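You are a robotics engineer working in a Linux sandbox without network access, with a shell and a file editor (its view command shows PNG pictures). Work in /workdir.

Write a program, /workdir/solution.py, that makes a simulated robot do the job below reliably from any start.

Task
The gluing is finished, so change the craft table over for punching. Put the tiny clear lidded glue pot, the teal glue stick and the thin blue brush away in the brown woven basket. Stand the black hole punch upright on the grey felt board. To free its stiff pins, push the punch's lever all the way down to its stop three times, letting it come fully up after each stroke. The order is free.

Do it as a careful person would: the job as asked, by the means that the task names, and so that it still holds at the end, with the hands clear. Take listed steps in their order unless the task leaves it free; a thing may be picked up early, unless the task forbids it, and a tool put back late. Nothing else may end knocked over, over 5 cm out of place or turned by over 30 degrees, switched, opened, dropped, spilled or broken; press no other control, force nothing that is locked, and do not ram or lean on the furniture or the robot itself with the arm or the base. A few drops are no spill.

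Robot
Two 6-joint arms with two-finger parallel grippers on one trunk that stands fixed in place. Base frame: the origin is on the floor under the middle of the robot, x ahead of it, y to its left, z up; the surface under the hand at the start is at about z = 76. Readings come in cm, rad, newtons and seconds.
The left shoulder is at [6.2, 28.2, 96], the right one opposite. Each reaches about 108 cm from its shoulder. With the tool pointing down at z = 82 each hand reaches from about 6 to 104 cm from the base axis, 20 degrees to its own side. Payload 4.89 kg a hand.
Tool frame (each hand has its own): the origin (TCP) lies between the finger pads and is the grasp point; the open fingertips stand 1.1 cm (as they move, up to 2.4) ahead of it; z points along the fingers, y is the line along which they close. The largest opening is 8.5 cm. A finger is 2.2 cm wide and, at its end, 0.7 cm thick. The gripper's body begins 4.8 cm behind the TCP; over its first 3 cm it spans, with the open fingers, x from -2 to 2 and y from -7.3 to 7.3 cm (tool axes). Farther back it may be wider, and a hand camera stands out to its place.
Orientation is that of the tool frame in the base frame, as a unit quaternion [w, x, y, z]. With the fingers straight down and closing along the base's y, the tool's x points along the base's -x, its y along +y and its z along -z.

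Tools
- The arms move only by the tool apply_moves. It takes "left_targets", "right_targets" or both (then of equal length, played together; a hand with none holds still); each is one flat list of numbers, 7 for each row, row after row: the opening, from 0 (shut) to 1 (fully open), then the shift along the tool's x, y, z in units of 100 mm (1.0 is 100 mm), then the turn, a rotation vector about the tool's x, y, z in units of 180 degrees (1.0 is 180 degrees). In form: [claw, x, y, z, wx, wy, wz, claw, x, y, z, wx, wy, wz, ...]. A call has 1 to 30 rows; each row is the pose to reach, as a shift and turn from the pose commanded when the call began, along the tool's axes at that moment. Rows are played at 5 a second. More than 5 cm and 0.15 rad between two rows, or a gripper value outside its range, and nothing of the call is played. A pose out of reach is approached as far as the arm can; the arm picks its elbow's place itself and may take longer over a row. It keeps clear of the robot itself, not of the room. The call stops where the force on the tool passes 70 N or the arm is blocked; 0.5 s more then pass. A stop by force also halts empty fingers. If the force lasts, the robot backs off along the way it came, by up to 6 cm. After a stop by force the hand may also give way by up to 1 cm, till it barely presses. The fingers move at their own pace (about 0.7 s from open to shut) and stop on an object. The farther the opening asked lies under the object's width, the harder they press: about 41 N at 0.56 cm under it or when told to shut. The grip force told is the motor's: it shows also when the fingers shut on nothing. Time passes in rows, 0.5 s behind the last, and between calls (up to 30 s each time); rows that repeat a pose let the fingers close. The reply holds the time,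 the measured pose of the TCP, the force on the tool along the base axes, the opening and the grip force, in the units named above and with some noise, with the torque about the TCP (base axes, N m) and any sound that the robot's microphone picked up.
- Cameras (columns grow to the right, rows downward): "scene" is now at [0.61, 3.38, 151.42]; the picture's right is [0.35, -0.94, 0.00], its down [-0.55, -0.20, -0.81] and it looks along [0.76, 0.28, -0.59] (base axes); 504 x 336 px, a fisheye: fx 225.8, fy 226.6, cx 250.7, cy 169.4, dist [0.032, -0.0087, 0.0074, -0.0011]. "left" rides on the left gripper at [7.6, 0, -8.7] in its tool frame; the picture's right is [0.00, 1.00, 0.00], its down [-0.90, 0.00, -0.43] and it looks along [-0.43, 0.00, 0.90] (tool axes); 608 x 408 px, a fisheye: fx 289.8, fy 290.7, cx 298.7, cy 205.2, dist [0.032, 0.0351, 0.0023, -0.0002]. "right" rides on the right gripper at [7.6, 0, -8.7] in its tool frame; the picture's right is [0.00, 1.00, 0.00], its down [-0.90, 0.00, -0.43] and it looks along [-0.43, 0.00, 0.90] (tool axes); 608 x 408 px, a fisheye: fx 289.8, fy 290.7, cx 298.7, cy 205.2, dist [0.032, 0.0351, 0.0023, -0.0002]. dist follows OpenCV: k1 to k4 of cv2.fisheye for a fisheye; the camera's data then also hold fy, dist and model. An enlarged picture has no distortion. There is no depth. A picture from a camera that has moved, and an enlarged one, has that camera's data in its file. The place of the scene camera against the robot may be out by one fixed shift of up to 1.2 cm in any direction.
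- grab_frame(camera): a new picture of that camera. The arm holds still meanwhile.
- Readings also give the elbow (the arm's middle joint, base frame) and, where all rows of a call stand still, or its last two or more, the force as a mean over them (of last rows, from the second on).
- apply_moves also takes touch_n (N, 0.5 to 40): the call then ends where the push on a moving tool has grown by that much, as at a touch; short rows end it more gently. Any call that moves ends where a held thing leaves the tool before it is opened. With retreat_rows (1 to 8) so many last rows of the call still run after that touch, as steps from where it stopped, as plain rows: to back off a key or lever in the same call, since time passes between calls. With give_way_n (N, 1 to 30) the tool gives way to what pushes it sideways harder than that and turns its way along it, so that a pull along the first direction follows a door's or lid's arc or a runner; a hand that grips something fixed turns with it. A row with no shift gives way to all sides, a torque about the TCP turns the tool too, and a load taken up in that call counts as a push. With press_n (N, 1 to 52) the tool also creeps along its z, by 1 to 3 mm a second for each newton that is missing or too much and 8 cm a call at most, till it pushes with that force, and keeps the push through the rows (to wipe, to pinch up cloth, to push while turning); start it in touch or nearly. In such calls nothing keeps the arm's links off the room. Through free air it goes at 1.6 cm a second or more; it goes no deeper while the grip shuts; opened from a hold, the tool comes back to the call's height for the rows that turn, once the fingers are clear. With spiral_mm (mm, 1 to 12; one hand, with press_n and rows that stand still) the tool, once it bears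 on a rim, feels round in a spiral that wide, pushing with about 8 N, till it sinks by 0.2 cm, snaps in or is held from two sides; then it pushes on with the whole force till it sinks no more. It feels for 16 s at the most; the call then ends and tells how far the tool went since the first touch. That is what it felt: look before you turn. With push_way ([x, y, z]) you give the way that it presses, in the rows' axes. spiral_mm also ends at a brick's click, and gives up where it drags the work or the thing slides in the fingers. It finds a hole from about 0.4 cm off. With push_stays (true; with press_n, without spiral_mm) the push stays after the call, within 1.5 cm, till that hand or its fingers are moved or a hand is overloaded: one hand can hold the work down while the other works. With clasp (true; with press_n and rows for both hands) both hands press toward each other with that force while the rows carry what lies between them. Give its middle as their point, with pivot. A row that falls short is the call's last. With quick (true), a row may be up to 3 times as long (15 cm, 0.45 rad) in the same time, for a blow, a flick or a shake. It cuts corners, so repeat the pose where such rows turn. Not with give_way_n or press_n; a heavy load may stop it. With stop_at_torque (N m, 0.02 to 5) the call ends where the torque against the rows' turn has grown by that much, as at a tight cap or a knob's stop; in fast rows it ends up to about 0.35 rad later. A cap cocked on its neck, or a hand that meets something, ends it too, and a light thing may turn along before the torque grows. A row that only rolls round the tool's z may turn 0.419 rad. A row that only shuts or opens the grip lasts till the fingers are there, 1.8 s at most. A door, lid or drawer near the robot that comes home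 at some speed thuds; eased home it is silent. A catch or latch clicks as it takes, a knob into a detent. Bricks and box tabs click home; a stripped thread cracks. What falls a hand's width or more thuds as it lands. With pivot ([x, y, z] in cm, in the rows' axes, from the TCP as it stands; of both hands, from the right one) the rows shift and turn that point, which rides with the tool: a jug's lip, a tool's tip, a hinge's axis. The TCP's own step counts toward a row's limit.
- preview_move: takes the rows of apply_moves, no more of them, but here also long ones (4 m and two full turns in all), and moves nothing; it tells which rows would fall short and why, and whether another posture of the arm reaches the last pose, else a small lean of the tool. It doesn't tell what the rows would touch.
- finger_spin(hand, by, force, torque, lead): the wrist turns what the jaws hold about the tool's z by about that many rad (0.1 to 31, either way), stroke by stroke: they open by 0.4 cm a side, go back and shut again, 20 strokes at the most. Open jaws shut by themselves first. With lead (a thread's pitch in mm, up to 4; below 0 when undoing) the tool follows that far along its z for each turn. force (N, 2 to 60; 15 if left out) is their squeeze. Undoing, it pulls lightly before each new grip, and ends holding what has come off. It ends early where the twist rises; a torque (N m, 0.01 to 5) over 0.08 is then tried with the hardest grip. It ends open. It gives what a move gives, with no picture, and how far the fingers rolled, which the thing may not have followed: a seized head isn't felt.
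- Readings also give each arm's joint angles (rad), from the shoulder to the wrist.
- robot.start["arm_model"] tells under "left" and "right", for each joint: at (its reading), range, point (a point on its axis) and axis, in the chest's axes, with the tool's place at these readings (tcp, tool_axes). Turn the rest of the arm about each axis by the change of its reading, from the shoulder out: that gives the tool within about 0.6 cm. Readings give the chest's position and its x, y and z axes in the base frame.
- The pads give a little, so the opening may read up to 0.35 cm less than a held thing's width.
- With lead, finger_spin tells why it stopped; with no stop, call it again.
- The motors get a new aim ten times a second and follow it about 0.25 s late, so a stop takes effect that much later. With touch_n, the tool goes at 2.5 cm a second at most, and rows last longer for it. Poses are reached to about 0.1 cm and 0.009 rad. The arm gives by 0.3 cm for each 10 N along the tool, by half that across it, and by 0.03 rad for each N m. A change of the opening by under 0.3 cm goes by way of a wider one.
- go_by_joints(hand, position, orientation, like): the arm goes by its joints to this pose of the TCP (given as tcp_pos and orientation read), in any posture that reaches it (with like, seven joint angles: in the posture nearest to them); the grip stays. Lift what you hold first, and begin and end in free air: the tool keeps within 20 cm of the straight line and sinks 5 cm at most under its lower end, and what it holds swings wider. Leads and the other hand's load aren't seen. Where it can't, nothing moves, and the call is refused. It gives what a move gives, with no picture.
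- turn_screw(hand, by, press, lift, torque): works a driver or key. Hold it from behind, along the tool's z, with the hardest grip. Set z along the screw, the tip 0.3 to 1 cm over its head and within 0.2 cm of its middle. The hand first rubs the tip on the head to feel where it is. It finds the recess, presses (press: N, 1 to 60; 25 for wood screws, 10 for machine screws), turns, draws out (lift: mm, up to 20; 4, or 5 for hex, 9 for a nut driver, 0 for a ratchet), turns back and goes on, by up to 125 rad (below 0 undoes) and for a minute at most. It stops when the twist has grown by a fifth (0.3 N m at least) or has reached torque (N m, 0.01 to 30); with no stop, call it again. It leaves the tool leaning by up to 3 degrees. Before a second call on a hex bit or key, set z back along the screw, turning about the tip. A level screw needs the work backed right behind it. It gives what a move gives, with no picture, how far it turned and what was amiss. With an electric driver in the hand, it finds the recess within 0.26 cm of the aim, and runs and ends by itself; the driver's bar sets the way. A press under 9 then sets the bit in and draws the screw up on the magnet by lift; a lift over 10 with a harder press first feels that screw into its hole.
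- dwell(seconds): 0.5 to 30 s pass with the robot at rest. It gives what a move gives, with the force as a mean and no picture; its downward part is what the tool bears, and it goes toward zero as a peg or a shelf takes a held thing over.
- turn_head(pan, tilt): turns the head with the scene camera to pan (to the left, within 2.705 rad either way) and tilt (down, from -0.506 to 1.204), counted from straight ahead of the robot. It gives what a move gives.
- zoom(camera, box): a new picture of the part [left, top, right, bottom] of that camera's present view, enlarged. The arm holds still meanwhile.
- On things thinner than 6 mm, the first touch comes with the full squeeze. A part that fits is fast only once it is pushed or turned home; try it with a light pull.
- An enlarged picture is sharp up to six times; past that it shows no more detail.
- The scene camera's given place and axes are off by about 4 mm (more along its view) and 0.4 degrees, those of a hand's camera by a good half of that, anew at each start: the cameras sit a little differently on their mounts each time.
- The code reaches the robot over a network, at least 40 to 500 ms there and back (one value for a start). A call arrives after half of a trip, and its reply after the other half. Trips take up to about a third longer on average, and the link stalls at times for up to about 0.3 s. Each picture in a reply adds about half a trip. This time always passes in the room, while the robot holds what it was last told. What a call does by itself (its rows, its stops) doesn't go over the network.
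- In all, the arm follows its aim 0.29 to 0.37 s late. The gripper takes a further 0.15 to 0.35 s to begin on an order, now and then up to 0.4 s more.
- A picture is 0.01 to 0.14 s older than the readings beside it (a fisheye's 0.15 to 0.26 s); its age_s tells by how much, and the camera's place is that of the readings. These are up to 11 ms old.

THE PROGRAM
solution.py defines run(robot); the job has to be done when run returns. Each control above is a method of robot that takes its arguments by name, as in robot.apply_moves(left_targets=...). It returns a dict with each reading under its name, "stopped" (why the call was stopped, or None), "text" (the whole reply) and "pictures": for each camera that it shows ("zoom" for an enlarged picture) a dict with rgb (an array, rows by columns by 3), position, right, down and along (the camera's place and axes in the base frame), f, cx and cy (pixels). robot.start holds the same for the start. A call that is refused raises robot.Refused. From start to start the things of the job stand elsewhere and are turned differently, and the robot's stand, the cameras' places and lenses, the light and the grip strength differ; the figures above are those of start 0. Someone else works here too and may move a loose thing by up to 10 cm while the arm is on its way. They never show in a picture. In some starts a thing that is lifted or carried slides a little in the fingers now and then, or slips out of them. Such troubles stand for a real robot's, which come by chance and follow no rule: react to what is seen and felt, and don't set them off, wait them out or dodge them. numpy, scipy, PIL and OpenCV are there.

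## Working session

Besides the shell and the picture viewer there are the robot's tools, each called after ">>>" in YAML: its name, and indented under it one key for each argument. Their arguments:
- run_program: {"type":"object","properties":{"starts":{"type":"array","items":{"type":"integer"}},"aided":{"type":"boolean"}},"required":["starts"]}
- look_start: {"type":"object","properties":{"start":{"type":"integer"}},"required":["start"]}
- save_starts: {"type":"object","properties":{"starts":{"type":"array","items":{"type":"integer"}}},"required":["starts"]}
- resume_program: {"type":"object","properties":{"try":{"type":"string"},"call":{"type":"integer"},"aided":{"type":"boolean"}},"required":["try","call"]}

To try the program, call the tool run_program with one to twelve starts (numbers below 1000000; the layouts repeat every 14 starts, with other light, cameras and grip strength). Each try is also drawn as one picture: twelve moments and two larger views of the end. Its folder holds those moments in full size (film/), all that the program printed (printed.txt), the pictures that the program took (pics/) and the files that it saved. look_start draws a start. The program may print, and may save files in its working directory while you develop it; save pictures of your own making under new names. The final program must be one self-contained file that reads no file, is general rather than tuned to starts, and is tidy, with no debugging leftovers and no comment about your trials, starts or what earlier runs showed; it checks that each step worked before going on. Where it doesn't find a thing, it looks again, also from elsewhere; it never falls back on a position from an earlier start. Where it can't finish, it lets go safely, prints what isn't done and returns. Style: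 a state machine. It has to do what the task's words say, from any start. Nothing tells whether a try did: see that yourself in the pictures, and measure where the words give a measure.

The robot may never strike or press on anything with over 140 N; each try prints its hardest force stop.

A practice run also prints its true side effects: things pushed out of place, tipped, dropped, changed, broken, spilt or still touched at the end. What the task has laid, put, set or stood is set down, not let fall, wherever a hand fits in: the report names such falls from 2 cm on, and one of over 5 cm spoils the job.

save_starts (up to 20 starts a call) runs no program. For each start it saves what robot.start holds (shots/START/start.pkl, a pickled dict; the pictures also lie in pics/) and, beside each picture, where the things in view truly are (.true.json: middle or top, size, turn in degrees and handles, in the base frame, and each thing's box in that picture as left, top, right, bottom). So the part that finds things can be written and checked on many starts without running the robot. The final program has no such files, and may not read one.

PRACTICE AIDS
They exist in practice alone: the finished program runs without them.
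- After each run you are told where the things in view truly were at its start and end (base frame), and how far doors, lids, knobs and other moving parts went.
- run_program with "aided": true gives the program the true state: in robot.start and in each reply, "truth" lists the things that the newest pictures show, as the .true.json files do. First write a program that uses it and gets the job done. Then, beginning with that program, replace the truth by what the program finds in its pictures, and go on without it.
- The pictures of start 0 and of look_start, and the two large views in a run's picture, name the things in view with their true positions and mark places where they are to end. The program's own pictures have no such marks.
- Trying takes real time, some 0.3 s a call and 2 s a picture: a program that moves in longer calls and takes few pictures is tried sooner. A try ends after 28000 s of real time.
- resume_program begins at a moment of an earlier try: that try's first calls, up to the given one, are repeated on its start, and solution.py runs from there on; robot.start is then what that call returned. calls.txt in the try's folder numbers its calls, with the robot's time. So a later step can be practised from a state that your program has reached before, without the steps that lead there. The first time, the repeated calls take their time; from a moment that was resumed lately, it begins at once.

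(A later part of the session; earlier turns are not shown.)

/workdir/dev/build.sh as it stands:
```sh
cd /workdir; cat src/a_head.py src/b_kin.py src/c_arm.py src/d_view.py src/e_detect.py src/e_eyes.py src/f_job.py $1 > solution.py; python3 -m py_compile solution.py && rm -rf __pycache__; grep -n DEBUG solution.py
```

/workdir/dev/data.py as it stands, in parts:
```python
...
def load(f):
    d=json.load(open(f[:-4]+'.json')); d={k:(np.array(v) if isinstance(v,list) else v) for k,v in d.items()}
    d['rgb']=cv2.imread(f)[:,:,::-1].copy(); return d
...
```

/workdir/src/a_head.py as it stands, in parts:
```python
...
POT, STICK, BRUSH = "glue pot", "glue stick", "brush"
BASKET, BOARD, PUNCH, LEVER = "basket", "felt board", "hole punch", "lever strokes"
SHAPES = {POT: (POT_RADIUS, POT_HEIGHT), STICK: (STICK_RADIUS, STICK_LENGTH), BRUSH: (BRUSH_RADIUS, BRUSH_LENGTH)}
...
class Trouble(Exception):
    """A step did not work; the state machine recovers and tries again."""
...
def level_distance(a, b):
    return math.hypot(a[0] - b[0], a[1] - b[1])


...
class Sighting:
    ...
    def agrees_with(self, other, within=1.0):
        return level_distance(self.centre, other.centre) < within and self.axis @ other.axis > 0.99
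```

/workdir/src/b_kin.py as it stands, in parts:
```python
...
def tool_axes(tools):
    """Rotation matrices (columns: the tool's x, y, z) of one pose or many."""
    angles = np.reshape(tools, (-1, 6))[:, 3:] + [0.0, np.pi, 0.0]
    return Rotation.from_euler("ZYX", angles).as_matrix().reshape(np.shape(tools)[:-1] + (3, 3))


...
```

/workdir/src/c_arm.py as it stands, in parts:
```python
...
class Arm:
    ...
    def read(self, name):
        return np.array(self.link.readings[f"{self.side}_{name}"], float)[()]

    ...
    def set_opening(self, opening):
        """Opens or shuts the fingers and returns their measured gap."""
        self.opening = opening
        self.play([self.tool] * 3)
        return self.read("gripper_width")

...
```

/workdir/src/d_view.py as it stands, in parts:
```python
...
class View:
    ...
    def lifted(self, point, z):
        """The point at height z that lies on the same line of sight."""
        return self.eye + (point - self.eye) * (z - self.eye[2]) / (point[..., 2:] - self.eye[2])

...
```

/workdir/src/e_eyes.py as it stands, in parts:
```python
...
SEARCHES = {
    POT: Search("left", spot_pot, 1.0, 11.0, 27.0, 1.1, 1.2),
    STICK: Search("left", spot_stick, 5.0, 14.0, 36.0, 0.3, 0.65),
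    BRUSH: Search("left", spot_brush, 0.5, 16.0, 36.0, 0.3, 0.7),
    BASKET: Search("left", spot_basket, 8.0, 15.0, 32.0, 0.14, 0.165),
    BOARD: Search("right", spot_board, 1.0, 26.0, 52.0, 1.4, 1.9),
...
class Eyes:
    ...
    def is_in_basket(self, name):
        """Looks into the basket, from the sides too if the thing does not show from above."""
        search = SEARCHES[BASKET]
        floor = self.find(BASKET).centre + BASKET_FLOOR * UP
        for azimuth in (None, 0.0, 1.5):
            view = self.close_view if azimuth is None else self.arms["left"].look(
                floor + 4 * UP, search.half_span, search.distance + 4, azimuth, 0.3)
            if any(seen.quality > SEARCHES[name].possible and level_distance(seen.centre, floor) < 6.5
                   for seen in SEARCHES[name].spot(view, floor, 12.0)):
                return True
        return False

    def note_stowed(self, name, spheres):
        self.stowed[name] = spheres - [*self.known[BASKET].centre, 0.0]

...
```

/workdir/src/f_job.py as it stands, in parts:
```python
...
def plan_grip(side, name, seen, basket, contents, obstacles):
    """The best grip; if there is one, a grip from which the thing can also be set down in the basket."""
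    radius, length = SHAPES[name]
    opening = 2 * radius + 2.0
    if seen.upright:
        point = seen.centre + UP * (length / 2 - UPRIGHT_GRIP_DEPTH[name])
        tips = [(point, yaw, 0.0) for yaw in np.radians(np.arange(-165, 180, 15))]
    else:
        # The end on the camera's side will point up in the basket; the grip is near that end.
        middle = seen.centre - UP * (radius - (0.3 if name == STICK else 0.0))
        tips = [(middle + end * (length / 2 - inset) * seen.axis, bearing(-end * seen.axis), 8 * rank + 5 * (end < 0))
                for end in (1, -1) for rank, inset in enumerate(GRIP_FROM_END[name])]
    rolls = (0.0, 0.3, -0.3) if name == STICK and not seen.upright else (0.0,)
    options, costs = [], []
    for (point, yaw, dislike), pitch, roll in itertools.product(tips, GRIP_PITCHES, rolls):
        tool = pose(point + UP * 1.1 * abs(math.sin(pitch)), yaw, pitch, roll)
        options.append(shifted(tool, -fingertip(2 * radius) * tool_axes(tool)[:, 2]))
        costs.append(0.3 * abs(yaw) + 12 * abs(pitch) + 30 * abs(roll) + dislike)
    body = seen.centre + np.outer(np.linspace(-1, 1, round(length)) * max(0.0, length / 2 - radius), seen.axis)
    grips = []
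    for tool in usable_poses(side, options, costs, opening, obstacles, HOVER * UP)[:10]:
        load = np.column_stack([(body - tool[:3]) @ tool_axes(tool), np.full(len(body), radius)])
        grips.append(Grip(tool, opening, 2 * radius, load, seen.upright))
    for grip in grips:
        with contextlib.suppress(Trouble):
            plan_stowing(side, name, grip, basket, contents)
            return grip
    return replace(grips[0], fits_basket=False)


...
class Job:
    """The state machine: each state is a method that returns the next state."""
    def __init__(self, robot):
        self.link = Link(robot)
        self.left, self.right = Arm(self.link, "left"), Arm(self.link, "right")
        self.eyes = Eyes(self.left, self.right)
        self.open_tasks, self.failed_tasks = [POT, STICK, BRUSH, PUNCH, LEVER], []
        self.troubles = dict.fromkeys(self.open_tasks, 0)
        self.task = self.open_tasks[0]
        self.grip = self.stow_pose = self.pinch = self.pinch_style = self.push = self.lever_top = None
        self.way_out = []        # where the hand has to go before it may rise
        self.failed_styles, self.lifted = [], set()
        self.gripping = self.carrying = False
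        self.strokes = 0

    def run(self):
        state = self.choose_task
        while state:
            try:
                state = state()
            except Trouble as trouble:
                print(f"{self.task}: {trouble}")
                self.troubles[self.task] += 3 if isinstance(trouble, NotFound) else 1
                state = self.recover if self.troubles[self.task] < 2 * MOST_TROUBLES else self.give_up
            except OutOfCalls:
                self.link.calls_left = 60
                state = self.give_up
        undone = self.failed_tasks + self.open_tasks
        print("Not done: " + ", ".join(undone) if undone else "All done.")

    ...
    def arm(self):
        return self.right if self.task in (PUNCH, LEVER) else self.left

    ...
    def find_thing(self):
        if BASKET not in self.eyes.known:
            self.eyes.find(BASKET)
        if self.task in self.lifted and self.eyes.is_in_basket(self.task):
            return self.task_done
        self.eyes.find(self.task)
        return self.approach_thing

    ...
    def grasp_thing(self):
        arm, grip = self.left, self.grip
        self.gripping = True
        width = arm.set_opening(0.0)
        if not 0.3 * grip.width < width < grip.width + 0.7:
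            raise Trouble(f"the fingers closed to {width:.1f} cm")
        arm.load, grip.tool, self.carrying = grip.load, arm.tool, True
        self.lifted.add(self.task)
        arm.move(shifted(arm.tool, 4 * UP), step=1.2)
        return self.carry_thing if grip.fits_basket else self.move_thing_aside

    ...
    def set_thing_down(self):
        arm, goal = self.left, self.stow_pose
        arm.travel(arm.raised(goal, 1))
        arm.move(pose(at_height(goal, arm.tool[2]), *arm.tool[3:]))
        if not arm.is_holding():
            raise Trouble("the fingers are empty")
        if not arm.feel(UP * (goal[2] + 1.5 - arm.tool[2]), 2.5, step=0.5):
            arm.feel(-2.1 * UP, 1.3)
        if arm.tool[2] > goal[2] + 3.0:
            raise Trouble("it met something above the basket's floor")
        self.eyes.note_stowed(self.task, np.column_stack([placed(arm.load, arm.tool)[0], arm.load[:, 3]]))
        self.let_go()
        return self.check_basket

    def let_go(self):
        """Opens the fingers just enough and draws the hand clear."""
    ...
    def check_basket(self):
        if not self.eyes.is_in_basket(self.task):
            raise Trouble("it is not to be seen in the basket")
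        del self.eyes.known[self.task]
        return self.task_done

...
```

>>> run_program:
  starts: [565,579,593,560,571,568,7001,7002,7003,7006,7007,7013]

```text
start 565: the program ran to its end; ended at 352 s after 228 calls; force stops 0; side effects: none; picture: runs/026_start565/film.png
truly, at the start (base frame, cm): glue stick middle [67.3, 13.6, 80.8], turned -70.0 degrees; woven basket middle [52.8, 40.6, 83.3], turned 140.0 degrees; glue pot middle [89.1, 34.2, 77.2], turned -178.0 degrees; glue brush middle [83.4, 14.5, 76.6], turned 32.0 degrees; hole punch middle [47.1, -46.0, 77.9], turned -145.0 degrees; felt ironing board top [54.0, 1.0, 77.2], turned -90.0 degrees; hole punch lever middle [46.5, -45.2, 81.8], turned to -0.0 degrees (shut 0.0, open 16.0); basket handle middle [48.3, 34.9, 88.6], turned to 97.0 degrees (shut -97.0, open 97.0); felt ironing board middle [54.0, 1.0, 76.6], turned -90.0 degrees
truly, at the end (base frame, cm): glue stick middle [51.3, 40.5, 81.5], turned -70.0 degrees; woven basket middle [52.8, 40.6, 83.3], turned 140.0 degrees; glue pot middle [55.4, 40.5, 77.7], turned -178.0 degrees; glue brush middle [53.0, 42.0, 82.9], turned 97.0 degrees; hole punch middle [54.5, 1.3, 79.1], turned -99.0 degrees; felt ironing board top [54.2, 1.0, 77.2], turned -90.0 degrees; hole punch lever middle [53.4, 1.5, 83.0], turned to -0.0 degrees (shut 0.0, open 16.0); basket handle middle [48.3, 34.9, 88.6], turned to 97.0 degrees (shut -97.0, open 97.0)
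truly, parts that move: hole punch lever turns from 0 (shut) to 16 (open) degrees: -0 at the start, -0 to 16 on the way, -0 at the end; basket handle turns from -97 (shut) to 97 (open) degrees: 97 at the start, 97 to 97 on the way, 97 at the end; glue pot lid turns from 0 (shut) to 150 (open) degrees: -0 at the start, -0 to -0 on the way, -0 at the end
All done.

start 579: the program ran to its end; ended at 335 s after 233 calls; force stops 0; side effects: none; picture: runs/026_start579/film.png
truly, at the start (base frame, cm): glue stick middle [67.3, 13.6, 80.8], turned -70.0 degrees; woven basket middle [52.8, 40.6, 83.3], turned 140.0 degrees; glue pot middle [89.1, 34.2, 77.2], turned -178.0 degrees; glue brush middle [83.4, 14.5, 76.6], turned 32.0 degrees; hole punch middle [47.1, -46.0, 77.9], turned -145.0 degrees; felt ironing board top [54.0, 1.0, 77.2], turned -90.0 degrees; hole punch lever middle [46.5, -45.2, 81.8], turned to -0.0 degrees (shut 0.0, open 16.0); basket handle middle [48.3, 34.9, 88.6], turned to 97.0 degrees (shut -97.0, open 97.0)
truly, at the end (base frame, cm): glue stick middle [51.1, 40.5, 81.5], turned -70.0 degrees; woven basket middle [52.8, 40.6, 83.3], turned 140.0 degrees; glue pot middle [55.4, 40.5, 77.7], turned -178.0 degrees; glue brush middle [52.6, 41.7, 83.0], turned 102.0 degrees; hole punch middle [54.2, 0.5, 79.1], turned -103.0 degrees; felt ironing board top [54.2, 1.0, 77.2], turned -90.0 degrees; hole punch lever middle [53.2, 0.8, 83.0], turned to -0.0 degrees (shut 0.0, open 16.0); basket handle middle [48.3, 34.9, 88.6], turned to 97.0 degrees (shut -97.0, open 97.0)
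truly, parts that move: hole punch lever turns from 0 (shut) to 16 (open) degrees: -0 at the start, -0 to 16 on the way, -0 at the end; basket handle turns from -97 (shut) to 97 (open) degrees: 97 at the start, 97 to 97 on the way, 97 at the end; glue pot lid turns from 0 (shut) to 150 (open) degrees: -0 at the start, -0 to -0 on the way, -0 at the end
All done.

start 593: the program ran to its end; ended at 452 s after 273 calls; force stops 0; side effects: none; picture: runs/026_start593/film.png
truly, at the start (base frame, cm): glue stick middle [67.3, 13.6, 80.8], turned -70.0 degrees; woven basket middle [52.8, 40.6, 83.3], turned 140.0 degrees; glue pot middle [89.1, 34.2, 77.2], turned -178.0 degrees; glue brush middle [83.4, 14.5, 76.6], turned 32.0 degrees; hole punch middle [47.1, -46.0, 77.9], turned -145.0 degrees; felt ironing board top [54.0, 1.0, 77.2], turned -90.0 degrees; hole punch lever middle [46.5, -45.2, 81.8], turned to -0.0 degrees (shut 0.0, open 16.0); basket handle middle [48.3, 34.9, 88.6], turned to 97.0 degrees (shut -97.0, open 97.0)
truly, at the end (base frame, cm): glue stick middle [51.3, 40.5, 81.5], turned -71.0 degrees; woven basket middle [52.9, 40.5, 83.3], turned 139.0 degrees; glue pot middle [55.5, 40.4, 77.7], turned -169.0 degrees; glue brush middle [53.1, 42.2, 83.0], turned 98.0 degrees; hole punch middle [54.9, 0.8, 79.1], turned -115.0 degrees; felt ironing board top [54.1, 1.0, 77.2], turned -90.0 degrees; hole punch lever middle [54.0, 1.3, 83.0], turned to -0.0 degrees (shut 0.0, open 16.0); basket handle middle [48.3, 35.0, 88.6], turned to 97.0 degrees (shut -97.0, open 97.0)
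truly, parts that move: hole punch lever turns from 0 (shut) to 16 (open) degrees: -0 at the start, -0 to 16 on the way, -0 at the end; basket handle turns from -97 (shut) to 97 (open) degrees: 97 at the start, 97 to 97 on the way, 97 at the end; glue pot lid turns from 0 (shut) to 150 (open) degrees: -0 at the start, -0 to -0 on the way, -0 at the end
hole punch: the right hand touched something on its way
All done.

start 560: the program ran to its end; ended at 302 s after 211 calls; force stops 0; side effects: brush was dropped, not set down; glue brush was let fall 11 cm into its place; picture: runs/026_start560/film.png
truly, at the start (base frame, cm): glue stick middle [63.4, 17.2, 80.8], turned 177.0 degrees; woven basket middle [49.6, 31.1, 83.3], turned -3.0 degrees; glue pot middle [84.1, 29.2, 77.2], turned -178.0 degrees; glue brush middle [78.3, 9.6, 76.6], turned 32.0 degrees; hole punch middle [59.5, -32.6, 77.9], turned -99.0 degrees; felt ironing board top [49.0, -4.0, 77.2], turned -90.0 degrees; hole punch lever middle [58.5, -32.4, 81.8], turned to -0.0 degrees (shut 0.0, open 16.0); basket handle middle [49.8, 38.3, 88.6], turned to 97.0 degrees (shut -97.0, open 97.0)
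truly, at the end (base frame, cm): glue stick middle [48.0, 31.0, 81.5], turned 177.0 degrees; woven basket middle [49.6, 31.1, 83.3], turned -3.0 degrees; glue pot middle [52.0, 30.8, 77.7], turned -179.0 degrees; glue brush middle [49.4, 29.1, 82.4], turned 59.0 degrees; hole punch middle [51.6, -9.6, 79.1], turned -76.0 degrees; felt ironing board top [49.2, -3.9, 77.2], turned -90.0 degrees; hole punch lever middle [50.6, -9.8, 83.0], turned to -0.0 degrees (shut 0.0, open 16.0); basket handle middle [49.8, 38.3, 88.6], turned to 97.0 degrees (shut -97.0, open 97.0); glue pot lid middle [51.9, 30.8, 78.8], turned to -0.0 degrees (shut 0.0, open 150.0)
truly, parts that move: hole punch lever turns from 0 (shut) to 16 (open) degrees: -0 at the start, -0 to 16 on the way, -0 at the end; basket handle turns from -97 (shut) to 97 (open) degrees: 97 at the start, 97 to 97 on the way, 97 at the end; glue pot lid turns from 0 (shut) to 150 (open) degrees: -0 at the start, -0 to -0 on the way, -0 at the end
   [stop] 146.6 stopped in row 2 (left hand): the held thing left the tool; the commanded pose is now the measured one
brush: stopped in row 2 (left hand): the held thing left the tool; the commanded pose is now the measured one
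All done.

start 571: the program ran to its end; ended at 323 s after 229 calls; force stops 0; side effects: none; picture: runs/026_start571/film.png
truly, at the start (base frame, cm): glue stick middle [67.4, 1.7, 80.8], turned -12.0 degrees; woven basket middle [48.4, 28.3, 83.3], turned -9.0 degrees; glue pot middle [89.1, 29.2, 77.2], turned -178.0 degrees; glue brush middle [83.3, 9.6, 76.6], turned 32.0 degrees; hole punch middle [47.1, -46.6, 77.9], turned -61.0 degrees; felt ironing board top [54.0, -4.0, 77.2], turned -90.0 degrees; hole punch lever middle [46.2, -47.1, 81.8], turned to -0.0 degrees (shut 0.0, open 16.0); basket handle middle [49.3, 35.5, 88.6], turned to 97.0 degrees (shut -97.0, open 97.0)
truly, at the end (base frame, cm): glue stick middle [46.6, 28.2, 81.5], turned -12.0 degrees; woven basket middle [48.4, 28.3, 83.3], turned -9.0 degrees; glue pot middle [50.9, 28.1, 77.7], turned -178.0 degrees; glue brush middle [49.3, 29.9, 83.0], turned 81.0 degrees; hole punch middle [54.4, -3.9, 79.1], turned 0.0 degrees; felt ironing board top [54.0, -3.9, 77.2], turned -90.0 degrees; hole punch lever middle [54.4, -4.9, 83.0], turned to -0.0 degrees (shut 0.0, open 16.0); basket handle middle [49.3, 35.5, 88.6], turned to 97.0 degrees (shut -97.0, open 97.0)
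truly, parts that move: hole punch lever turns from 0 (shut) to 16 (open) degrees: -0 at the start, -0 to 16 on the way, -0 at the end; basket handle turns from -97 (shut) to 97 (open) degrees: 97 at the start, 97 to 97 on the way, 97 at the end; glue pot lid turns from 0 (shut) to 150 (open) degrees: -0 at the start, -0 to -0 on the way, -0 at the end
All done.

start 568: the program ran to its end; ended at 357 s after 227 calls; force stops 0; side effects: none; picture: runs/026_start568/film.png
truly, at the start (base frame, cm): glue stick middle [70.9, 2.6, 80.8], turned -54.0 degrees; woven basket middle [54.3, 21.0, 83.3], turned 85.0 degrees; glue pot middle [89.1, 24.2, 77.2], turned -178.0 degrees; glue brush middle [83.3, 4.5, 76.6], turned 32.0 degrees; hole punch middle [55.9, -51.7, 77.9], turned -108.0 degrees; felt ironing board top [54.0, -9.0, 77.2], turned -90.0 degrees; hole punch lever middle [54.9, -51.4, 81.8], turned to -0.0 degrees (shut 0.0, open 16.0); basket handle middle [47.1, 21.5, 88.6], turned to 97.0 degrees (shut -97.0, open 97.0); felt ironing board middle [54.0, -9.0, 76.6], turned -90.0 degrees
truly, at the end (base frame, cm): glue stick middle [52.6, 20.8, 81.5], turned -53.0 degrees; woven basket middle [54.4, 20.9, 83.3], turned 84.0 degrees; glue pot middle [57.0, 20.6, 77.7], turned -167.0 degrees; glue brush middle [55.7, 21.9, 83.1], turned 78.0 degrees; hole punch middle [54.9, -9.3, 79.1], turned -77.0 degrees; felt ironing board top [54.2, -9.0, 77.2], turned -90.0 degrees; hole punch lever middle [53.9, -9.5, 83.0], turned to -0.0 degrees (shut 0.0, open 16.0); basket handle middle [47.2, 21.5, 88.6], turned to 97.0 degrees (shut -97.0, open 97.0); glue pot lid middle [56.9, 20.6, 78.8], turned to -0.0 degrees (shut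 0.0, open 150.0)
truly, parts that move: hole punch lever turns from 0 (shut) to 16 (open) degrees: -0 at the start, -0 to 16 on the way, -0 at the end; basket handle turns from -97 (shut) to 97 (open) degrees: 97 at the start, 97 to 97 on the way, 97 at the end; glue pot lid turns from 0 (shut) to 150 (open) degrees: -0 at the start, -0 to 0.1 on the way, -0 at the end
All done.

start 7001: the program ran to its end; ended at 338 s after 230 calls; force stops 0; side effects: none; picture: runs/026_start7001/film.png
truly, at the start (base frame, cm): glue stick middle [64.4, 2.1, 80.8], turned -117.0 degrees; woven basket middle [44.4, 28.7, 83.3], turned 97.0 degrees; glue pot middle [84.1, 29.2, 77.2], turned -178.0 degrees; glue brush middle [78.4, 9.5, 76.6], turned 32.0 degrees; hole punch middle [38.8, -45.9, 77.9], turned 107.0 degrees; felt ironing board top [49.0, -4.0, 77.2], turned -90.0 degrees; hole punch lever middle [39.8, -45.6, 81.8], turned to -0.0 degrees (shut 0.0, open 16.0); basket handle middle [37.3, 27.6, 88.6], turned to 97.0 degrees (shut -97.0, open 97.0); paper plate middle [81.1, -39.4, 76.7], turned 180.0 degrees; paper towel middle [72.4, -9.7, 76.7], its own corners [[78.7, -2.6, 77.3], [65.4, -3.5, 76.2], [66.3, -16.8, 76.2], [78.9, -15.8, 79.2]], 98% lying open
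truly, at the end (base frame, cm): glue stick middle [42.8, 28.8, 81.5], turned -117.0 degrees; woven basket middle [44.4, 28.7, 83.3], turned 97.0 degrees; glue pot middle [46.8, 28.9, 77.7], turned -178.0 degrees; glue brush middle [45.4, 30.3, 83.0], turned 83.0 degrees; hole punch middle [49.2, -4.2, 79.1], turned 77.0 degrees; felt ironing board top [48.9, -3.9, 77.2], turned -90.0 degrees; hole punch lever middle [50.2, -4.4, 83.0], turned to -0.0 degrees (shut 0.0, open 16.0); basket handle middle [37.3, 27.6, 88.6], turned to 97.0 degrees (shut -97.0, open 97.0); glue pot lid middle [46.7, 28.9, 78.8], turned to -0.0 degrees (shut 0.0, open 150.0)
truly, parts that move: hole punch lever turns from 0 (shut) to 16 (open) degrees: -0 at the start, -0 to 16 on the way, -0 at the end; basket handle turns from -97 (shut) to 97 (open) degrees: 97 at the start, 97 to 97 on the way, 97 at the end; glue pot lid turns from 0 (shut) to 150 (open) degrees: -0 at the start, -0 to -0 on the way, -0 at the end
All done.

start 7002: the program ran to its end; ended at 331 s after 231 calls; force stops 0; side effects: none; picture: runs/026_start7002/film.png
truly, at the start (base frame, cm): glue stick middle [74.2, 10.0, 80.8], turned 42.0 degrees; woven basket middle [62.6, 30.9, 83.3], turned 47.0 degrees; glue pot middle [94.1, 24.2, 77.2], turned -178.0 degrees; glue brush middle [88.3, 4.5, 76.6], turned 32.0 degrees; hole punch middle [56.0, -51.6, 77.9], turned 80.0 degrees; felt ironing board top [59.0, -9.0, 77.2], turned -90.0 degrees; hole punch lever middle [57.0, -51.8, 81.8], turned to -0.0 degrees (shut 0.0, open 16.0); basket handle middle [57.2, 35.7, 88.6], turned to 97.0 degrees (shut -97.0, open 97.0); felt ironing board middle [59.0, -9.0, 76.6],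 turned -90.0 degrees
truly, at the end (base frame, cm): glue stick middle [60.9, 30.9, 81.5], turned 42.0 degrees; woven basket middle [62.6, 30.9, 83.3], turned 47.0 degrees; glue pot middle [65.2, 30.7, 77.7], turned -179.0 degrees; glue brush middle [63.4, 31.7, 83.0], turned 80.0 degrees; hole punch middle [59.2, -9.2, 79.1], turned 80.0 degrees; felt ironing board top [58.9, -9.0, 77.2], turned -90.0 degrees; hole punch lever middle [60.2, -9.4, 83.0], turned to -0.0 degrees (shut 0.0, open 16.0); basket handle middle [57.2, 35.7, 88.6], turned to 97.0 degrees (shut -97.0, open 97.0)
truly, parts that move: hole punch lever turns from 0 (shut) to 16 (open) degrees: -0 at the start, -0 to 16 on the way, -0 at the end; basket handle turns from -97 (shut) to 97 (open) degrees: 97 at the start, 97 to 97 on the way, 97 at the end; glue pot lid turns from 0 (shut) to 150 (open) degrees: -0 at the start, -0 to -0 on the way, -0 at the end
All done.

start 7003: the program ran to its end; ended at 325 s after 225 calls; force stops 0; side effects: none; picture: runs/026_start7003/film.png
truly, at the start (base frame, cm): glue stick middle [64.0, -0.8, 80.8], turned -175.0 degrees; woven basket middle [55.2, 27.5, 83.3], turned -4.0 degrees; glue pot middle [84.1, 24.2, 77.2], turned -178.0 degrees; glue brush middle [78.3, 4.5, 76.6], turned 32.0 degrees; hole punch middle [49.4, -59.9, 77.9], turned 157.0 degrees; felt ironing board top [49.0, -9.0, 77.2], turned -90.0 degrees; hole punch lever middle [49.8, -59.0, 81.8], turned to -0.0 degrees (shut 0.0, open 16.0); basket handle middle [55.5, 34.7, 88.6], turned to 97.0 degrees (shut -97.0, open 97.0); felt ironing board middle [49.0, -9.0, 76.6], turned -90.0 degrees
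truly, at the end (base frame, cm): glue stick middle [53.4, 27.3, 81.5], turned -175.0 degrees; woven basket middle [55.2, 27.4, 83.3], turned -4.0 degrees; glue pot middle [57.8, 27.2, 77.7], turned -179.0 degrees; glue brush middle [57.2, 28.6, 83.1], turned 73.0 degrees; hole punch middle [49.3, -9.1, 79.1], turned 112.0 degrees; felt ironing board top [48.9, -9.1, 77.2], turned -90.0 degrees; hole punch lever middle [50.3, -8.7, 83.0], turned to -0.0 degrees (shut 0.0, open 16.0); basket handle middle [55.5, 34.7, 88.6], turned to 97.0 degrees (shut -97.0, open 97.0); glue pot lid middle [57.7, 27.2, 78.8], turned to -0.0 degrees (shut 0.0, open 150.0)
truly, parts that move: hole punch lever turns from 0 (shut) to 16 (open) degrees: -0 at the start, -0 to 16 on the way, -0 at the end; basket handle turns from -97 (shut) to 97 (open) degrees: 97 at the start, 97 to 97 on the way, 97 at the end; glue pot lid turns from 0 (shut) to 150 (open) degrees: -0 at the start, -0 to -0 on the way, -0 at the end; card box flap turns from -90 (shut) to 20 (open) degrees: 9 at the start, 9 to 9 on the way, 9 at the end; tuck tab turns from -112 (shut) to 20 (open) degrees: -6 at the start, -6 to -6 on the way, -6 at the end
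All done.

start 7006: the program ran to its end; ended at 327 s after 218 calls; force stops 0; side effects: none; picture: runs/026_start7006/film.png
truly, at the start (base frame, cm): glue stick middle [47.2, 15.5, 80.8], turned -114.0 degrees; woven basket middle [57.0, 30.0, 83.3], turned -180.0 degrees; glue pot middle [89.1, 29.2, 77.2], turned -178.0 degrees; glue brush middle [83.3, 9.6, 76.6], turned 32.0 degrees; hole punch middle [59.2, -41.5, 77.9], turned 131.0 degrees; felt ironing board top [54.0, -4.0, 77.2], turned -90.0 degrees; hole punch lever middle [60.0, -40.8, 81.8], turned to -0.0 degrees (shut 0.0, open 16.0); basket handle middle [57.2, 22.8, 88.6], turned to 97.0 degrees (shut -97.0, open 97.0); felt ironing board middle [54.0, -4.0, 76.6], turned -90.0 degrees
truly, at the end (base frame, cm): glue stick middle [55.4, 30.3, 81.5], turned -159.0 degrees; woven basket middle [57.0, 30.0, 83.3], turned 180.0 degrees; glue pot middle [59.4, 30.3, 77.7], turned -178.0 degrees; glue brush middle [57.6, 31.3, 83.0], turned 83.0 degrees; hole punch middle [54.1, -4.1, 79.1], turned 57.0 degrees; felt ironing board top [53.9, -3.9, 77.2], turned -90.0 degrees; hole punch lever middle [54.9, -4.7, 83.0], turned to -0.0 degrees (shut 0.0, open 16.0); basket handle middle [57.2, 22.8, 88.6], turned to 97.0 degrees (shut -97.0, open 97.0)
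truly, parts that move: hole punch lever turns from 0 (shut) to 16 (open) degrees: -0 at the start, -0 to 16 on the way, -0 at the end; basket handle turns from -97 (shut) to 97 (open) degrees: 97 at the start, 97 to 97 on the way, 97 at the end; glue pot lid turns from 0 (shut) to 150 (open) degrees: -0 at the start, -0 to -0 on the way, -0 at the end
All done.

start 7007: the program ran to its end; ended at 308 s after 224 calls; force stops 0; side effects: none; picture: runs/026_start7007/film.png
truly, at the start (base frame, cm): glue stick middle [73.8, 26.1, 80.8], turned -177.0 degrees; woven basket middle [56.0, 33.0, 83.3], turned -18.0 degrees; glue pot middle [89.1, 29.2, 77.2], turned -178.0 degrees; glue brush middle [83.3, 9.6, 76.6], turned 32.0 degrees; hole punch middle [46.1, -28.2, 77.9], turned -158.0 degrees; felt ironing board top [54.0, -4.0, 77.2], turned -90.0 degrees; hole punch lever middle [45.7, -27.2, 81.8], turned to -0.0 degrees (shut 0.0, open 16.0); basket handle middle [58.1, 39.9, 88.6], turned to 97.0 degrees (shut -97.0, open 97.0); felt ironing board middle [54.0, -4.0, 76.6], turned -90.0 degrees
truly, at the end (base frame, cm): glue stick middle [54.4, 32.9, 81.5], turned -177.0 degrees; woven basket middle [56.0, 33.0, 83.3], turned -18.0 degrees; glue pot middle [58.6, 33.0, 77.7], turned -178.0 degrees; glue brush middle [56.2, 34.5, 83.0], turned 98.0 degrees; hole punch middle [53.6, -4.8, 79.1], turned 82.0 degrees; felt ironing board top [53.9, -4.0, 77.2], turned -90.0 degrees; hole punch lever middle [54.6, -4.9, 83.0], turned to -0.0 degrees (shut 0.0, open 16.0); basket handle middle [58.1, 39.9, 88.6], turned to 97.0 degrees (shut -97.0, open 97.0); glue pot lid middle [58.5, 33.0, 78.8], turned to -0.0 degrees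 (shut 0.0, open 150.0)
truly, parts that move: hole punch lever turns from 0 (shut) to 16 (open) degrees: -0 at the start, -0 to 16 on the way, -0 at the end; basket handle turns from -97 (shut) to 97 (open) degrees: 97 at the start, 97 to 97 on the way, 97 at the end; glue pot lid turns from 0 (shut) to 150 (open) degrees: -0 at the start, -0 to -0 on the way, -0 at the end
All done.

start 7013: the program ran to its end; ended at 348 s after 222 calls; force stops 0; side effects: none; picture: runs/026_start7013/film.png
truly, at the start (base frame, cm): glue stick middle [47.4, 21.8, 80.8], turned -48.0 degrees; woven basket middle [60.8, 39.8, 83.3], turned 87.0 degrees; glue pot middle [89.1, 34.2, 77.2], turned -178.0 degrees; glue brush middle [83.3, 14.6, 76.6], turned 32.0 degrees; hole punch middle [56.9, -36.1, 77.9], turned 132.0 degrees; felt ironing board top [54.0, 1.0, 77.2], turned -90.0 degrees; hole punch lever middle [57.7, -35.4, 81.8], turned to -0.0 degrees (shut 0.0, open 16.0); basket handle middle [53.6, 40.0, 88.6], turned to 97.0 degrees (shut -97.0, open 97.0)
truly, at the end (base frame, cm): glue stick middle [59.2, 39.3, 81.5], turned -51.0 degrees; woven basket middle [60.8, 39.8, 83.3], turned 86.0 degrees; glue pot middle [63.3, 39.3, 77.7], turned 179.0 degrees; glue brush middle [61.7, 41.4, 83.0], turned 94.0 degrees; hole punch middle [54.3, 1.1, 79.1], turned 57.0 degrees; felt ironing board top [53.9, 1.1, 77.2], turned -90.0 degrees; hole punch lever middle [55.2, 0.6, 83.0], turned to -0.0 degrees (shut 0.0, open 16.0); basket handle middle [53.6, 40.0, 88.6], turned to 97.0 degrees (shut -97.0, open 97.0); glue pot lid middle [63.3, 39.3, 78.8], turned to -0.0 degrees (shut 0.0, open 150.0)
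truly, parts that move: hole punch lever turns from 0 (shut) to 16 (open) degrees: -0 at the start, -0 to 16 on the way, -0 at the end; basket handle turns from -97 (shut) to 97 (open) degrees: 97 at the start, 97 to 97 on the way, 97 at the end; glue pot lid turns from 0 (shut) to 150 (open) degrees: -0 at the start, -0 to -0 on the way, -0 at the end
All done.
```

```bash
cd /workdir; grep -A60 -m1 "find_thing brush" runs/026_start560/trace.txt | cut -c1-150; echo; grep -A14 -m1 "pinch_lever" runs/026_start593/trace.txt | cut -c1-150; awk '$0 ~ /1[34][0-9]\.[0-9]/' runs/026_start560/calls.txt | cut -c1-200 | head -20
```

```text
112.3 83 11 find_thing brush [ 54.29  30.95 105.26   0.     0.34   0.  ] 8.52
       10 brush [([77.09, 8.39, 76.5], 31.4, 0.49)]
       11 brush [([78.47, 9.43, 76.5], 31.7, 1.0)]
115.9 86 12 approach_thing brush [ 78.73   8.44 102.05   0.     0.24   0.  ] 8.52
       12 brush [([78.12, 9.42, 76.5], 31.7, 1.0)]
129.7 93 13 reach_down brush [82.13 11.68 84.67 -2.59  0.    0.  ] 2.47
136.3 97 13 grasp_thing brush [82.13 11.68 78.79 -2.59  0.    0.  ] 2.47
140.1 100 13 carry_thing brush [82.13 11.68 82.79 -2.59  0.    0.  ] 0.47
146.6 104 13 recover brush [51.81 33.61 95.81 -1.83 -0.    0.  ] 0.0
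146.6 104 13 let_go brush [51.81 33.61 95.81 -1.83 -0.    0.  ] 0.0
150.8 108 13 find_thing brush [51.82 33.61 97.31 -1.83 -0.    0.  ] 0.99
       13 basket [([49.8, 30.9, 76.0], 'U', 0.26)]
       13 brush [([49.14, 28.14, 77.2], 59.9, 0.95)]
160.6 114 14 find_punch hole punch [ 40. -48. 110.   0.   0.   0.] 8.5
       14 felt board [([49.25, -4.25, 77.2], 90.0, 2.68)]
       15 felt board [([49.0, -4.25, 77.2], 90.0, 2.71)]
       15 hole punch [([57.75, -29.5, 76.0], 'U', 0.68)]
       16 hole punch [([58.5, -32.75, 76.0], 'U', 0.71)]
       18 fit [([59.02, -32.7, 76.0], 170.2, 0.35)]
180.2 129 19 approach_lever hole punch [ 51.19 -25.22  98.02  -0.8   -0.36   0.  ] 8.5
       19 fit [([60.1, -33.0, 76.0], 168.0, 0.4)]
196.9 139 20 pinch_lever hole punch [ 48.49 -30.88  84.59   1.4   -0.     1.33] 3.64
202.9 142 20 carry_punch hole punch [ 55.18 -32.04  82.9    1.4   -0.     1.33] 0.91
       20 felt board [([50.0, -3.25, 77.2], 90.0, 1.64)]
218.5 148 21 set_punch_down hole punch [45.34 -5.6  85.7   1.92 -0.    1.33] 0.91
221.9 150 21 let_go hole punch [45.34 -5.6  84.22  1.92 -0.    1.33] 0.91
232.0 157 21 check_punch hole punch [38.96 -7.94 98.13  1.92 -0.    1.33] 3.66
       21 felt board [([49.0, -4.25, 77.2], 90.0, 2.66)]
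       22 hole punch [([48.5, -9.75, 76.0], 'U', 0.66)]
       23 hole punch [([49.25, -9.25, 76.0], 'U', 0.74)]
       25 fit [([50.72, -9.58, 77.2], -167.3, 0.28)]
       25 fit [([50.69, -9.57, 77.2], -167.1, 0.27)]
255.4 176 26 find_lever lever strokes [41.94 -1.72 99.22 -0.8  -0.36  0.  ] 8.52
       26 fit [([50.69, -9.82, 77.2], -166.7, 0.28)]
268.4 185 27 stroke_lever lever strokes [ 47.6  -10.28  86.93   0.22   0.     0.  ] 0.0
272.6 188 27 release_lever lever strokes [ 47.6  -10.28  83.43   0.22   0.     0.  ] 0.0
277.9 192 27 stroke_lever lever strokes [ 47.6  -10.28  86.95   0.22   0.     0.  ] 0.0
282.0 195 27 release_lever lever strokes [ 47.6  -10.28  83.43   0.22   0.     0.  ] 0.0
287.2 199 27 stroke_lever lever strokes [ 47.6  -10.28  86.97   0.22   0.     0.  ] 0.0
291.4 202 27 release_lever lever strokes [ 47.6  -10.28  83.43   0.22   0.     0.  ] 0.0
296.6 206 27 leave_lever lever strokes [ 47.6  -10.28  86.95   0.22   0.     0.  ] 0.0
       27 fit [([51.21, -9.7, 77.2], -166.1, 0.29)]
298.0 209 28 finish lever strokes [ 47.6  -10.28  90.95   0.22   0.     0.  ] 0.0

251.2 157 23 pinch_lever hole punch [ 3.935e+01 -3.879e+01  8.450e+01  8.900e-01 -7.000e-02  1.340e+00] 3.61
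258.1 160 23 carry_punch hole punch [ 4.471e+01 -4.300e+01  8.289e+01  8.900e-01 -7.000e-02  1.340e+00] 0.9
263.2 164 23 recover hole punch [ 4.510e+01 -3.951e+01  8.569e+01  9.500e-01 -7.000e-02  1.340e+00] 0.96
267.3 166 23 let_go hole punch [ 4.510e+01 -3.951e+01  8.288e+01  9.500e-01 -7.000e-02  1.340e+00] 0.96
279.6 173 23 find_punch hole punch [ 3.950e+01 -3.564e+01  9.820e+01  9.500e-01 -7.000e-02  1.340e+00] 3.61
       23 felt board [([54.5, 0.75, 77.2], 90.0, 2.75)]
       24 hole punch [([47.6, -42.51, 76.0], 'U', 0.75)]
       25 hole punch [([47.6, -42.51, 76.0], 'U', 0.75)]
       27 fit [([48.15, -42.91, 76.0], 125.2, 0.34)]
       27 fit [([48.14, -42.92, 76.0], 125.2, 0.34)]
308.5 192 28 approach_lever hole punch [ 40.3  -34.96  98.02  -0.8   -0.36   0.  ] 8.5
       28 fit [([47.52, -43.16, 76.0], 125.2, 0.5)]
327.3 202 29 pinch_lever hole punch [ 39.74 -36.53  84.44  -2.14   0.09  -1.35] 3.64
334.2 205 29 carry_punch hole punch [ 45.57 -40.07  82.88  -2.14   0.09  -1.35] 0.95
       29 felt board [([61.25, -18.75, 77.2], 115.0, 1.62)]
94 130.1 s preview_move
95 132.7 s apply_moves
96 132.8 s preview_move
97 136.3 s apply_moves
98 138.2 s apply_moves
99 138.4 s preview_move
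100 140.1 s apply_moves
101 140.3 s preview_move
102 145.0 s apply_moves
103 145.1 s preview_move
104 146.6 s apply_moves
105 148.3 s apply_moves
106 148.4 s preview_move
107 149.7 s apply_moves
```

```bash
cd /workdir && python3 - <<'E'
import glob,re
for f in sorted(glob.glob('runs/018_*/trace.txt')+glob.glob('runs/02[456]_*/trace.txt')):
    o=[]
    for l in open(f):
        m=re.match(r'(\S+) \S+ \S+ (grasp_thing|carry_thing|set_thing_down|let_go) brush \[(.*?)\] (\S+)',l)
        if m: v=[float(x) for x in m.group(3).split()]; o.append('z%.2f'%v[2] if m.group(2)=='grasp_thing' else m.group(4))
    print(f[9:18].strip('/t'),*o,end=' | ')
E
echo; grep -h -B3 -A3 "recover" runs/012_start113/trace.txt 2>/dev/null | cut -c1-120 | head -12; ls runs/026_start560/film
```

```text
start196 z78.77 0.47 0.47 0.47 | start197 z78.79 0.47 0.47 0.47 | start198 z78.99 0.56 0.56 0.56 | start199 z78.77 0.5 0.5 0.49 | start200 z78.77 0.51 0.48 0.48 | start201 z78.77 0.47 0.47 0.47 | start202 z78.77 0.47 0.47 0.48 | start203 z78.77 0.51 0.51 0.51 | start204 z78.75 0.5 0.5 0.5 | start205 z78.77 0.45 0.45 0.45 | start206 z78.75 0.56 0.56 0.56 | start207 z78.75 0.46 0.46 0.46 | start308 z78.77 0.51 0.51 0.51 | start309 z78.77 0.49 0.49 0.49 | start310 z78.89 0.49 0.49 0.49 | start311 z78.77 0.59 0.59 0.59 | start312 z78.79 0.47 0.47 0.47 | start313 z78.77 0.48 0.48 0.48 | start314 z78.79 0.52 0.52 0.52 | start315 z78.77 0.47 0.47 0.47 | start316 z78.77 0.54 0.45 0.45 | start317 z78.75 0.48 0.48 0.48 | start320 z78.77 0.47 0.47 0.47 | start321 z78.77 0.56 0.56 0.48 | start430 z78.75 0.57 0.57 0.57 | start431 z78.79 0.46 0.46 0.46 | start432 z78.77 0.48 0.48 0.48 | start433 z78.77 0.48 0.48 0.48 | start434 z78.77 0.48 0.48 0.48 | start435 z78.77 0.57 0.57 0.57 | start436 z78.97 0.53 0.53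 0.53 | start437 z78.79 0.57 0.57 0.47 | start438 z78.75 0.48 0.48 0.48 | start439 z78.77 0.56 0.49 0.49 | start440 z78.77 0.57 0.52 0.47 | start441 z78.77 0.6 0.6 0.48 | start560 z78.79 0.47 0.0 | start565 z78.77 0.51 0.51 0.51 | start568 z78.75 0.56 0.5 0.5 | start571 z78.83 0.57 0.57 0.48 | start579 z78.77 0.48 0.48 0.48 | start593 z78.79 0.55 0.5 0.5 | start7001 z78.77 0.53 0.53 0.47 | start7002 z78.99 0.56 0.56 0.56 | start7003 z78.79 0.55 0.55 0.55 | start7006 z78.77 0.48 0.48 0.48 | start7007 z78.77 0.58 0.58 0.48 | start7013 z78.77 0.48 0.48 0.48 | 
70.8 58 9 reach_down glue stick [64.58  2.01 91.5   0.    0.    0.  ] 8.52
76.8 63 9 grasp_thing glue stick [64.82  2.   85.5   0.    0.    0.  ] 4.52
80.5 66 9 carry_thing glue stick [64.82  2.   89.5   0.    0.    0.  ] 2.48
82.7 68 9 recover glue stick [ 64.67   2.1  101.49  -0.    -0.    -0.  ] 0.0
82.7 68 9 let_go glue stick [ 64.67   2.1  101.49  -0.    -0.    -0.  ] 0.0
86.7 72 9 find_thing glue stick [ 64.67   2.1  102.99  -0.    -0.    -0.  ] 0.99
       9 basket [([44.8, 28.4, 76.0], 'U', 0.28)]
00_0s.png
01_17s.png
02_39s.png
03_62s.png
04_80s.png
05_101s.png
06_123s.png
07_147s.png
08_176s.png
09_217s.png
10_261s.png
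11_302s.png
```

```bash
cd /workdir && python3 - <<'E'
def sub(f,a,b):
    p='src/'+f; s=open(p).read(); assert s.count(a)==1,(f,a,s.count(a)); open(p,'w').write(s.replace(a,b))
sub('a_head.py','''and self.axis @ other.axis > 0.99
''','''and self.axis @ other.axis > 0.99

    def spheres(self, name):
        """Spheres (x, y, z, radius) that cover the pot, the stick or the brush at this place."""
        radius, length = SHAPES[name]
        along = np.linspace(-1, 1, round(length)) * max(0.0, length / 2 - radius)
        return np.column_stack([self.centre + np.outer(along, self.axis), np.full(len(along), radius)])
''')
sub('f_job.py','''    body = seen.centre + np.outer(np.linspace(-1, 1, round(length)) * max(0.0, length / 2 - radius), seen.axis)
    grips = []
''','''    body, grips = seen.spheres(name), []
''')
sub('f_job.py','''        load = np.column_stack([(body - tool[:3]) @ tool_axes(tool), np.full(len(body), radius)])
''','''        load = np.column_stack([(body[:, :3] - tool[:3]) @ tool_axes(tool), body[:, 3]])
''')
sub('e_eyes.py','''            if any(seen.quality > SEARCHES[name].possible and level_distance(seen.centre, floor) < 6.5
                   for seen in SEARCHES[name].spot(view, floor, 12.0)):
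                return True
        return False
''','''            for seen in SEARCHES[name].spot(view, floor, 12.0):
                if seen.quality > SEARCHES[name].possible and level_distance(seen.centre, floor) < 6.5:
                    if name not in self.stowed:
                        self.note_stowed(name, seen.spheres(name))
                    del self.known[name]
                    return True
        return False
''')
sub('f_job.py','''        del self.eyes.known[self.task]
''','')
sub('f_job.py','''        self.failed_styles, self.lifted = [], set()
''','''        self.failed_styles = []
        self.was_set_down = {}   # for each small thing that has been lifted: whether the hand set it in the basket
''')
sub('f_job.py','if self.task in self.lifted and','if self.task in self.was_set_down and')
sub('f_job.py','self.lifted.add(self.task)','self.was_set_down[self.task] = False')
sub('f_job.py','''arm.load[:, 3]]))
        self.let_go()
''','''arm.load[:, 3]]))
        self.was_set_down[self.task] = True
        self.let_go()
''')
sub('f_job.py','''        undone = self.failed_tasks + self.open_tasks
''','''        self.report()

    def report(self):
        undone = self.failed_tasks + self.open_tasks
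        undone += [f"{name} (it fell into the basket instead of being set down)"
                   for name, gently in self.was_set_down.items() if not gently and name not in undone]
''')
E
cat > dev/drop5.py <<'E'


# ---- drop test: over the basket
_dropped=set(); _std=Job.set_thing_down
def set_thing_down(self):
    if self.task in _dropped or self.task!=WHICH[int(abs(self.link.robot.start['left_tcp_pos'][0])*100)%2]: return _std(self)
    _dropped.add(self.task); arm=self.left
    arm.load=None; arm.set_opening(3.6); arm.set_opening(0.)
    raise Trouble('dropped by the test')
WHICH=(STICK,POT)
Job.set_thing_down=set_thing_down
_init=Job.__init__
def init(self,robot):
    _init(self,robot); self.open_tasks.remove(LEVER); self.open_tasks.remove(PUNCH)
Job.__init__=init
E
sh dev/build.sh "dev/harness.py dev/drop5.py"
```

```text
(no output)
```

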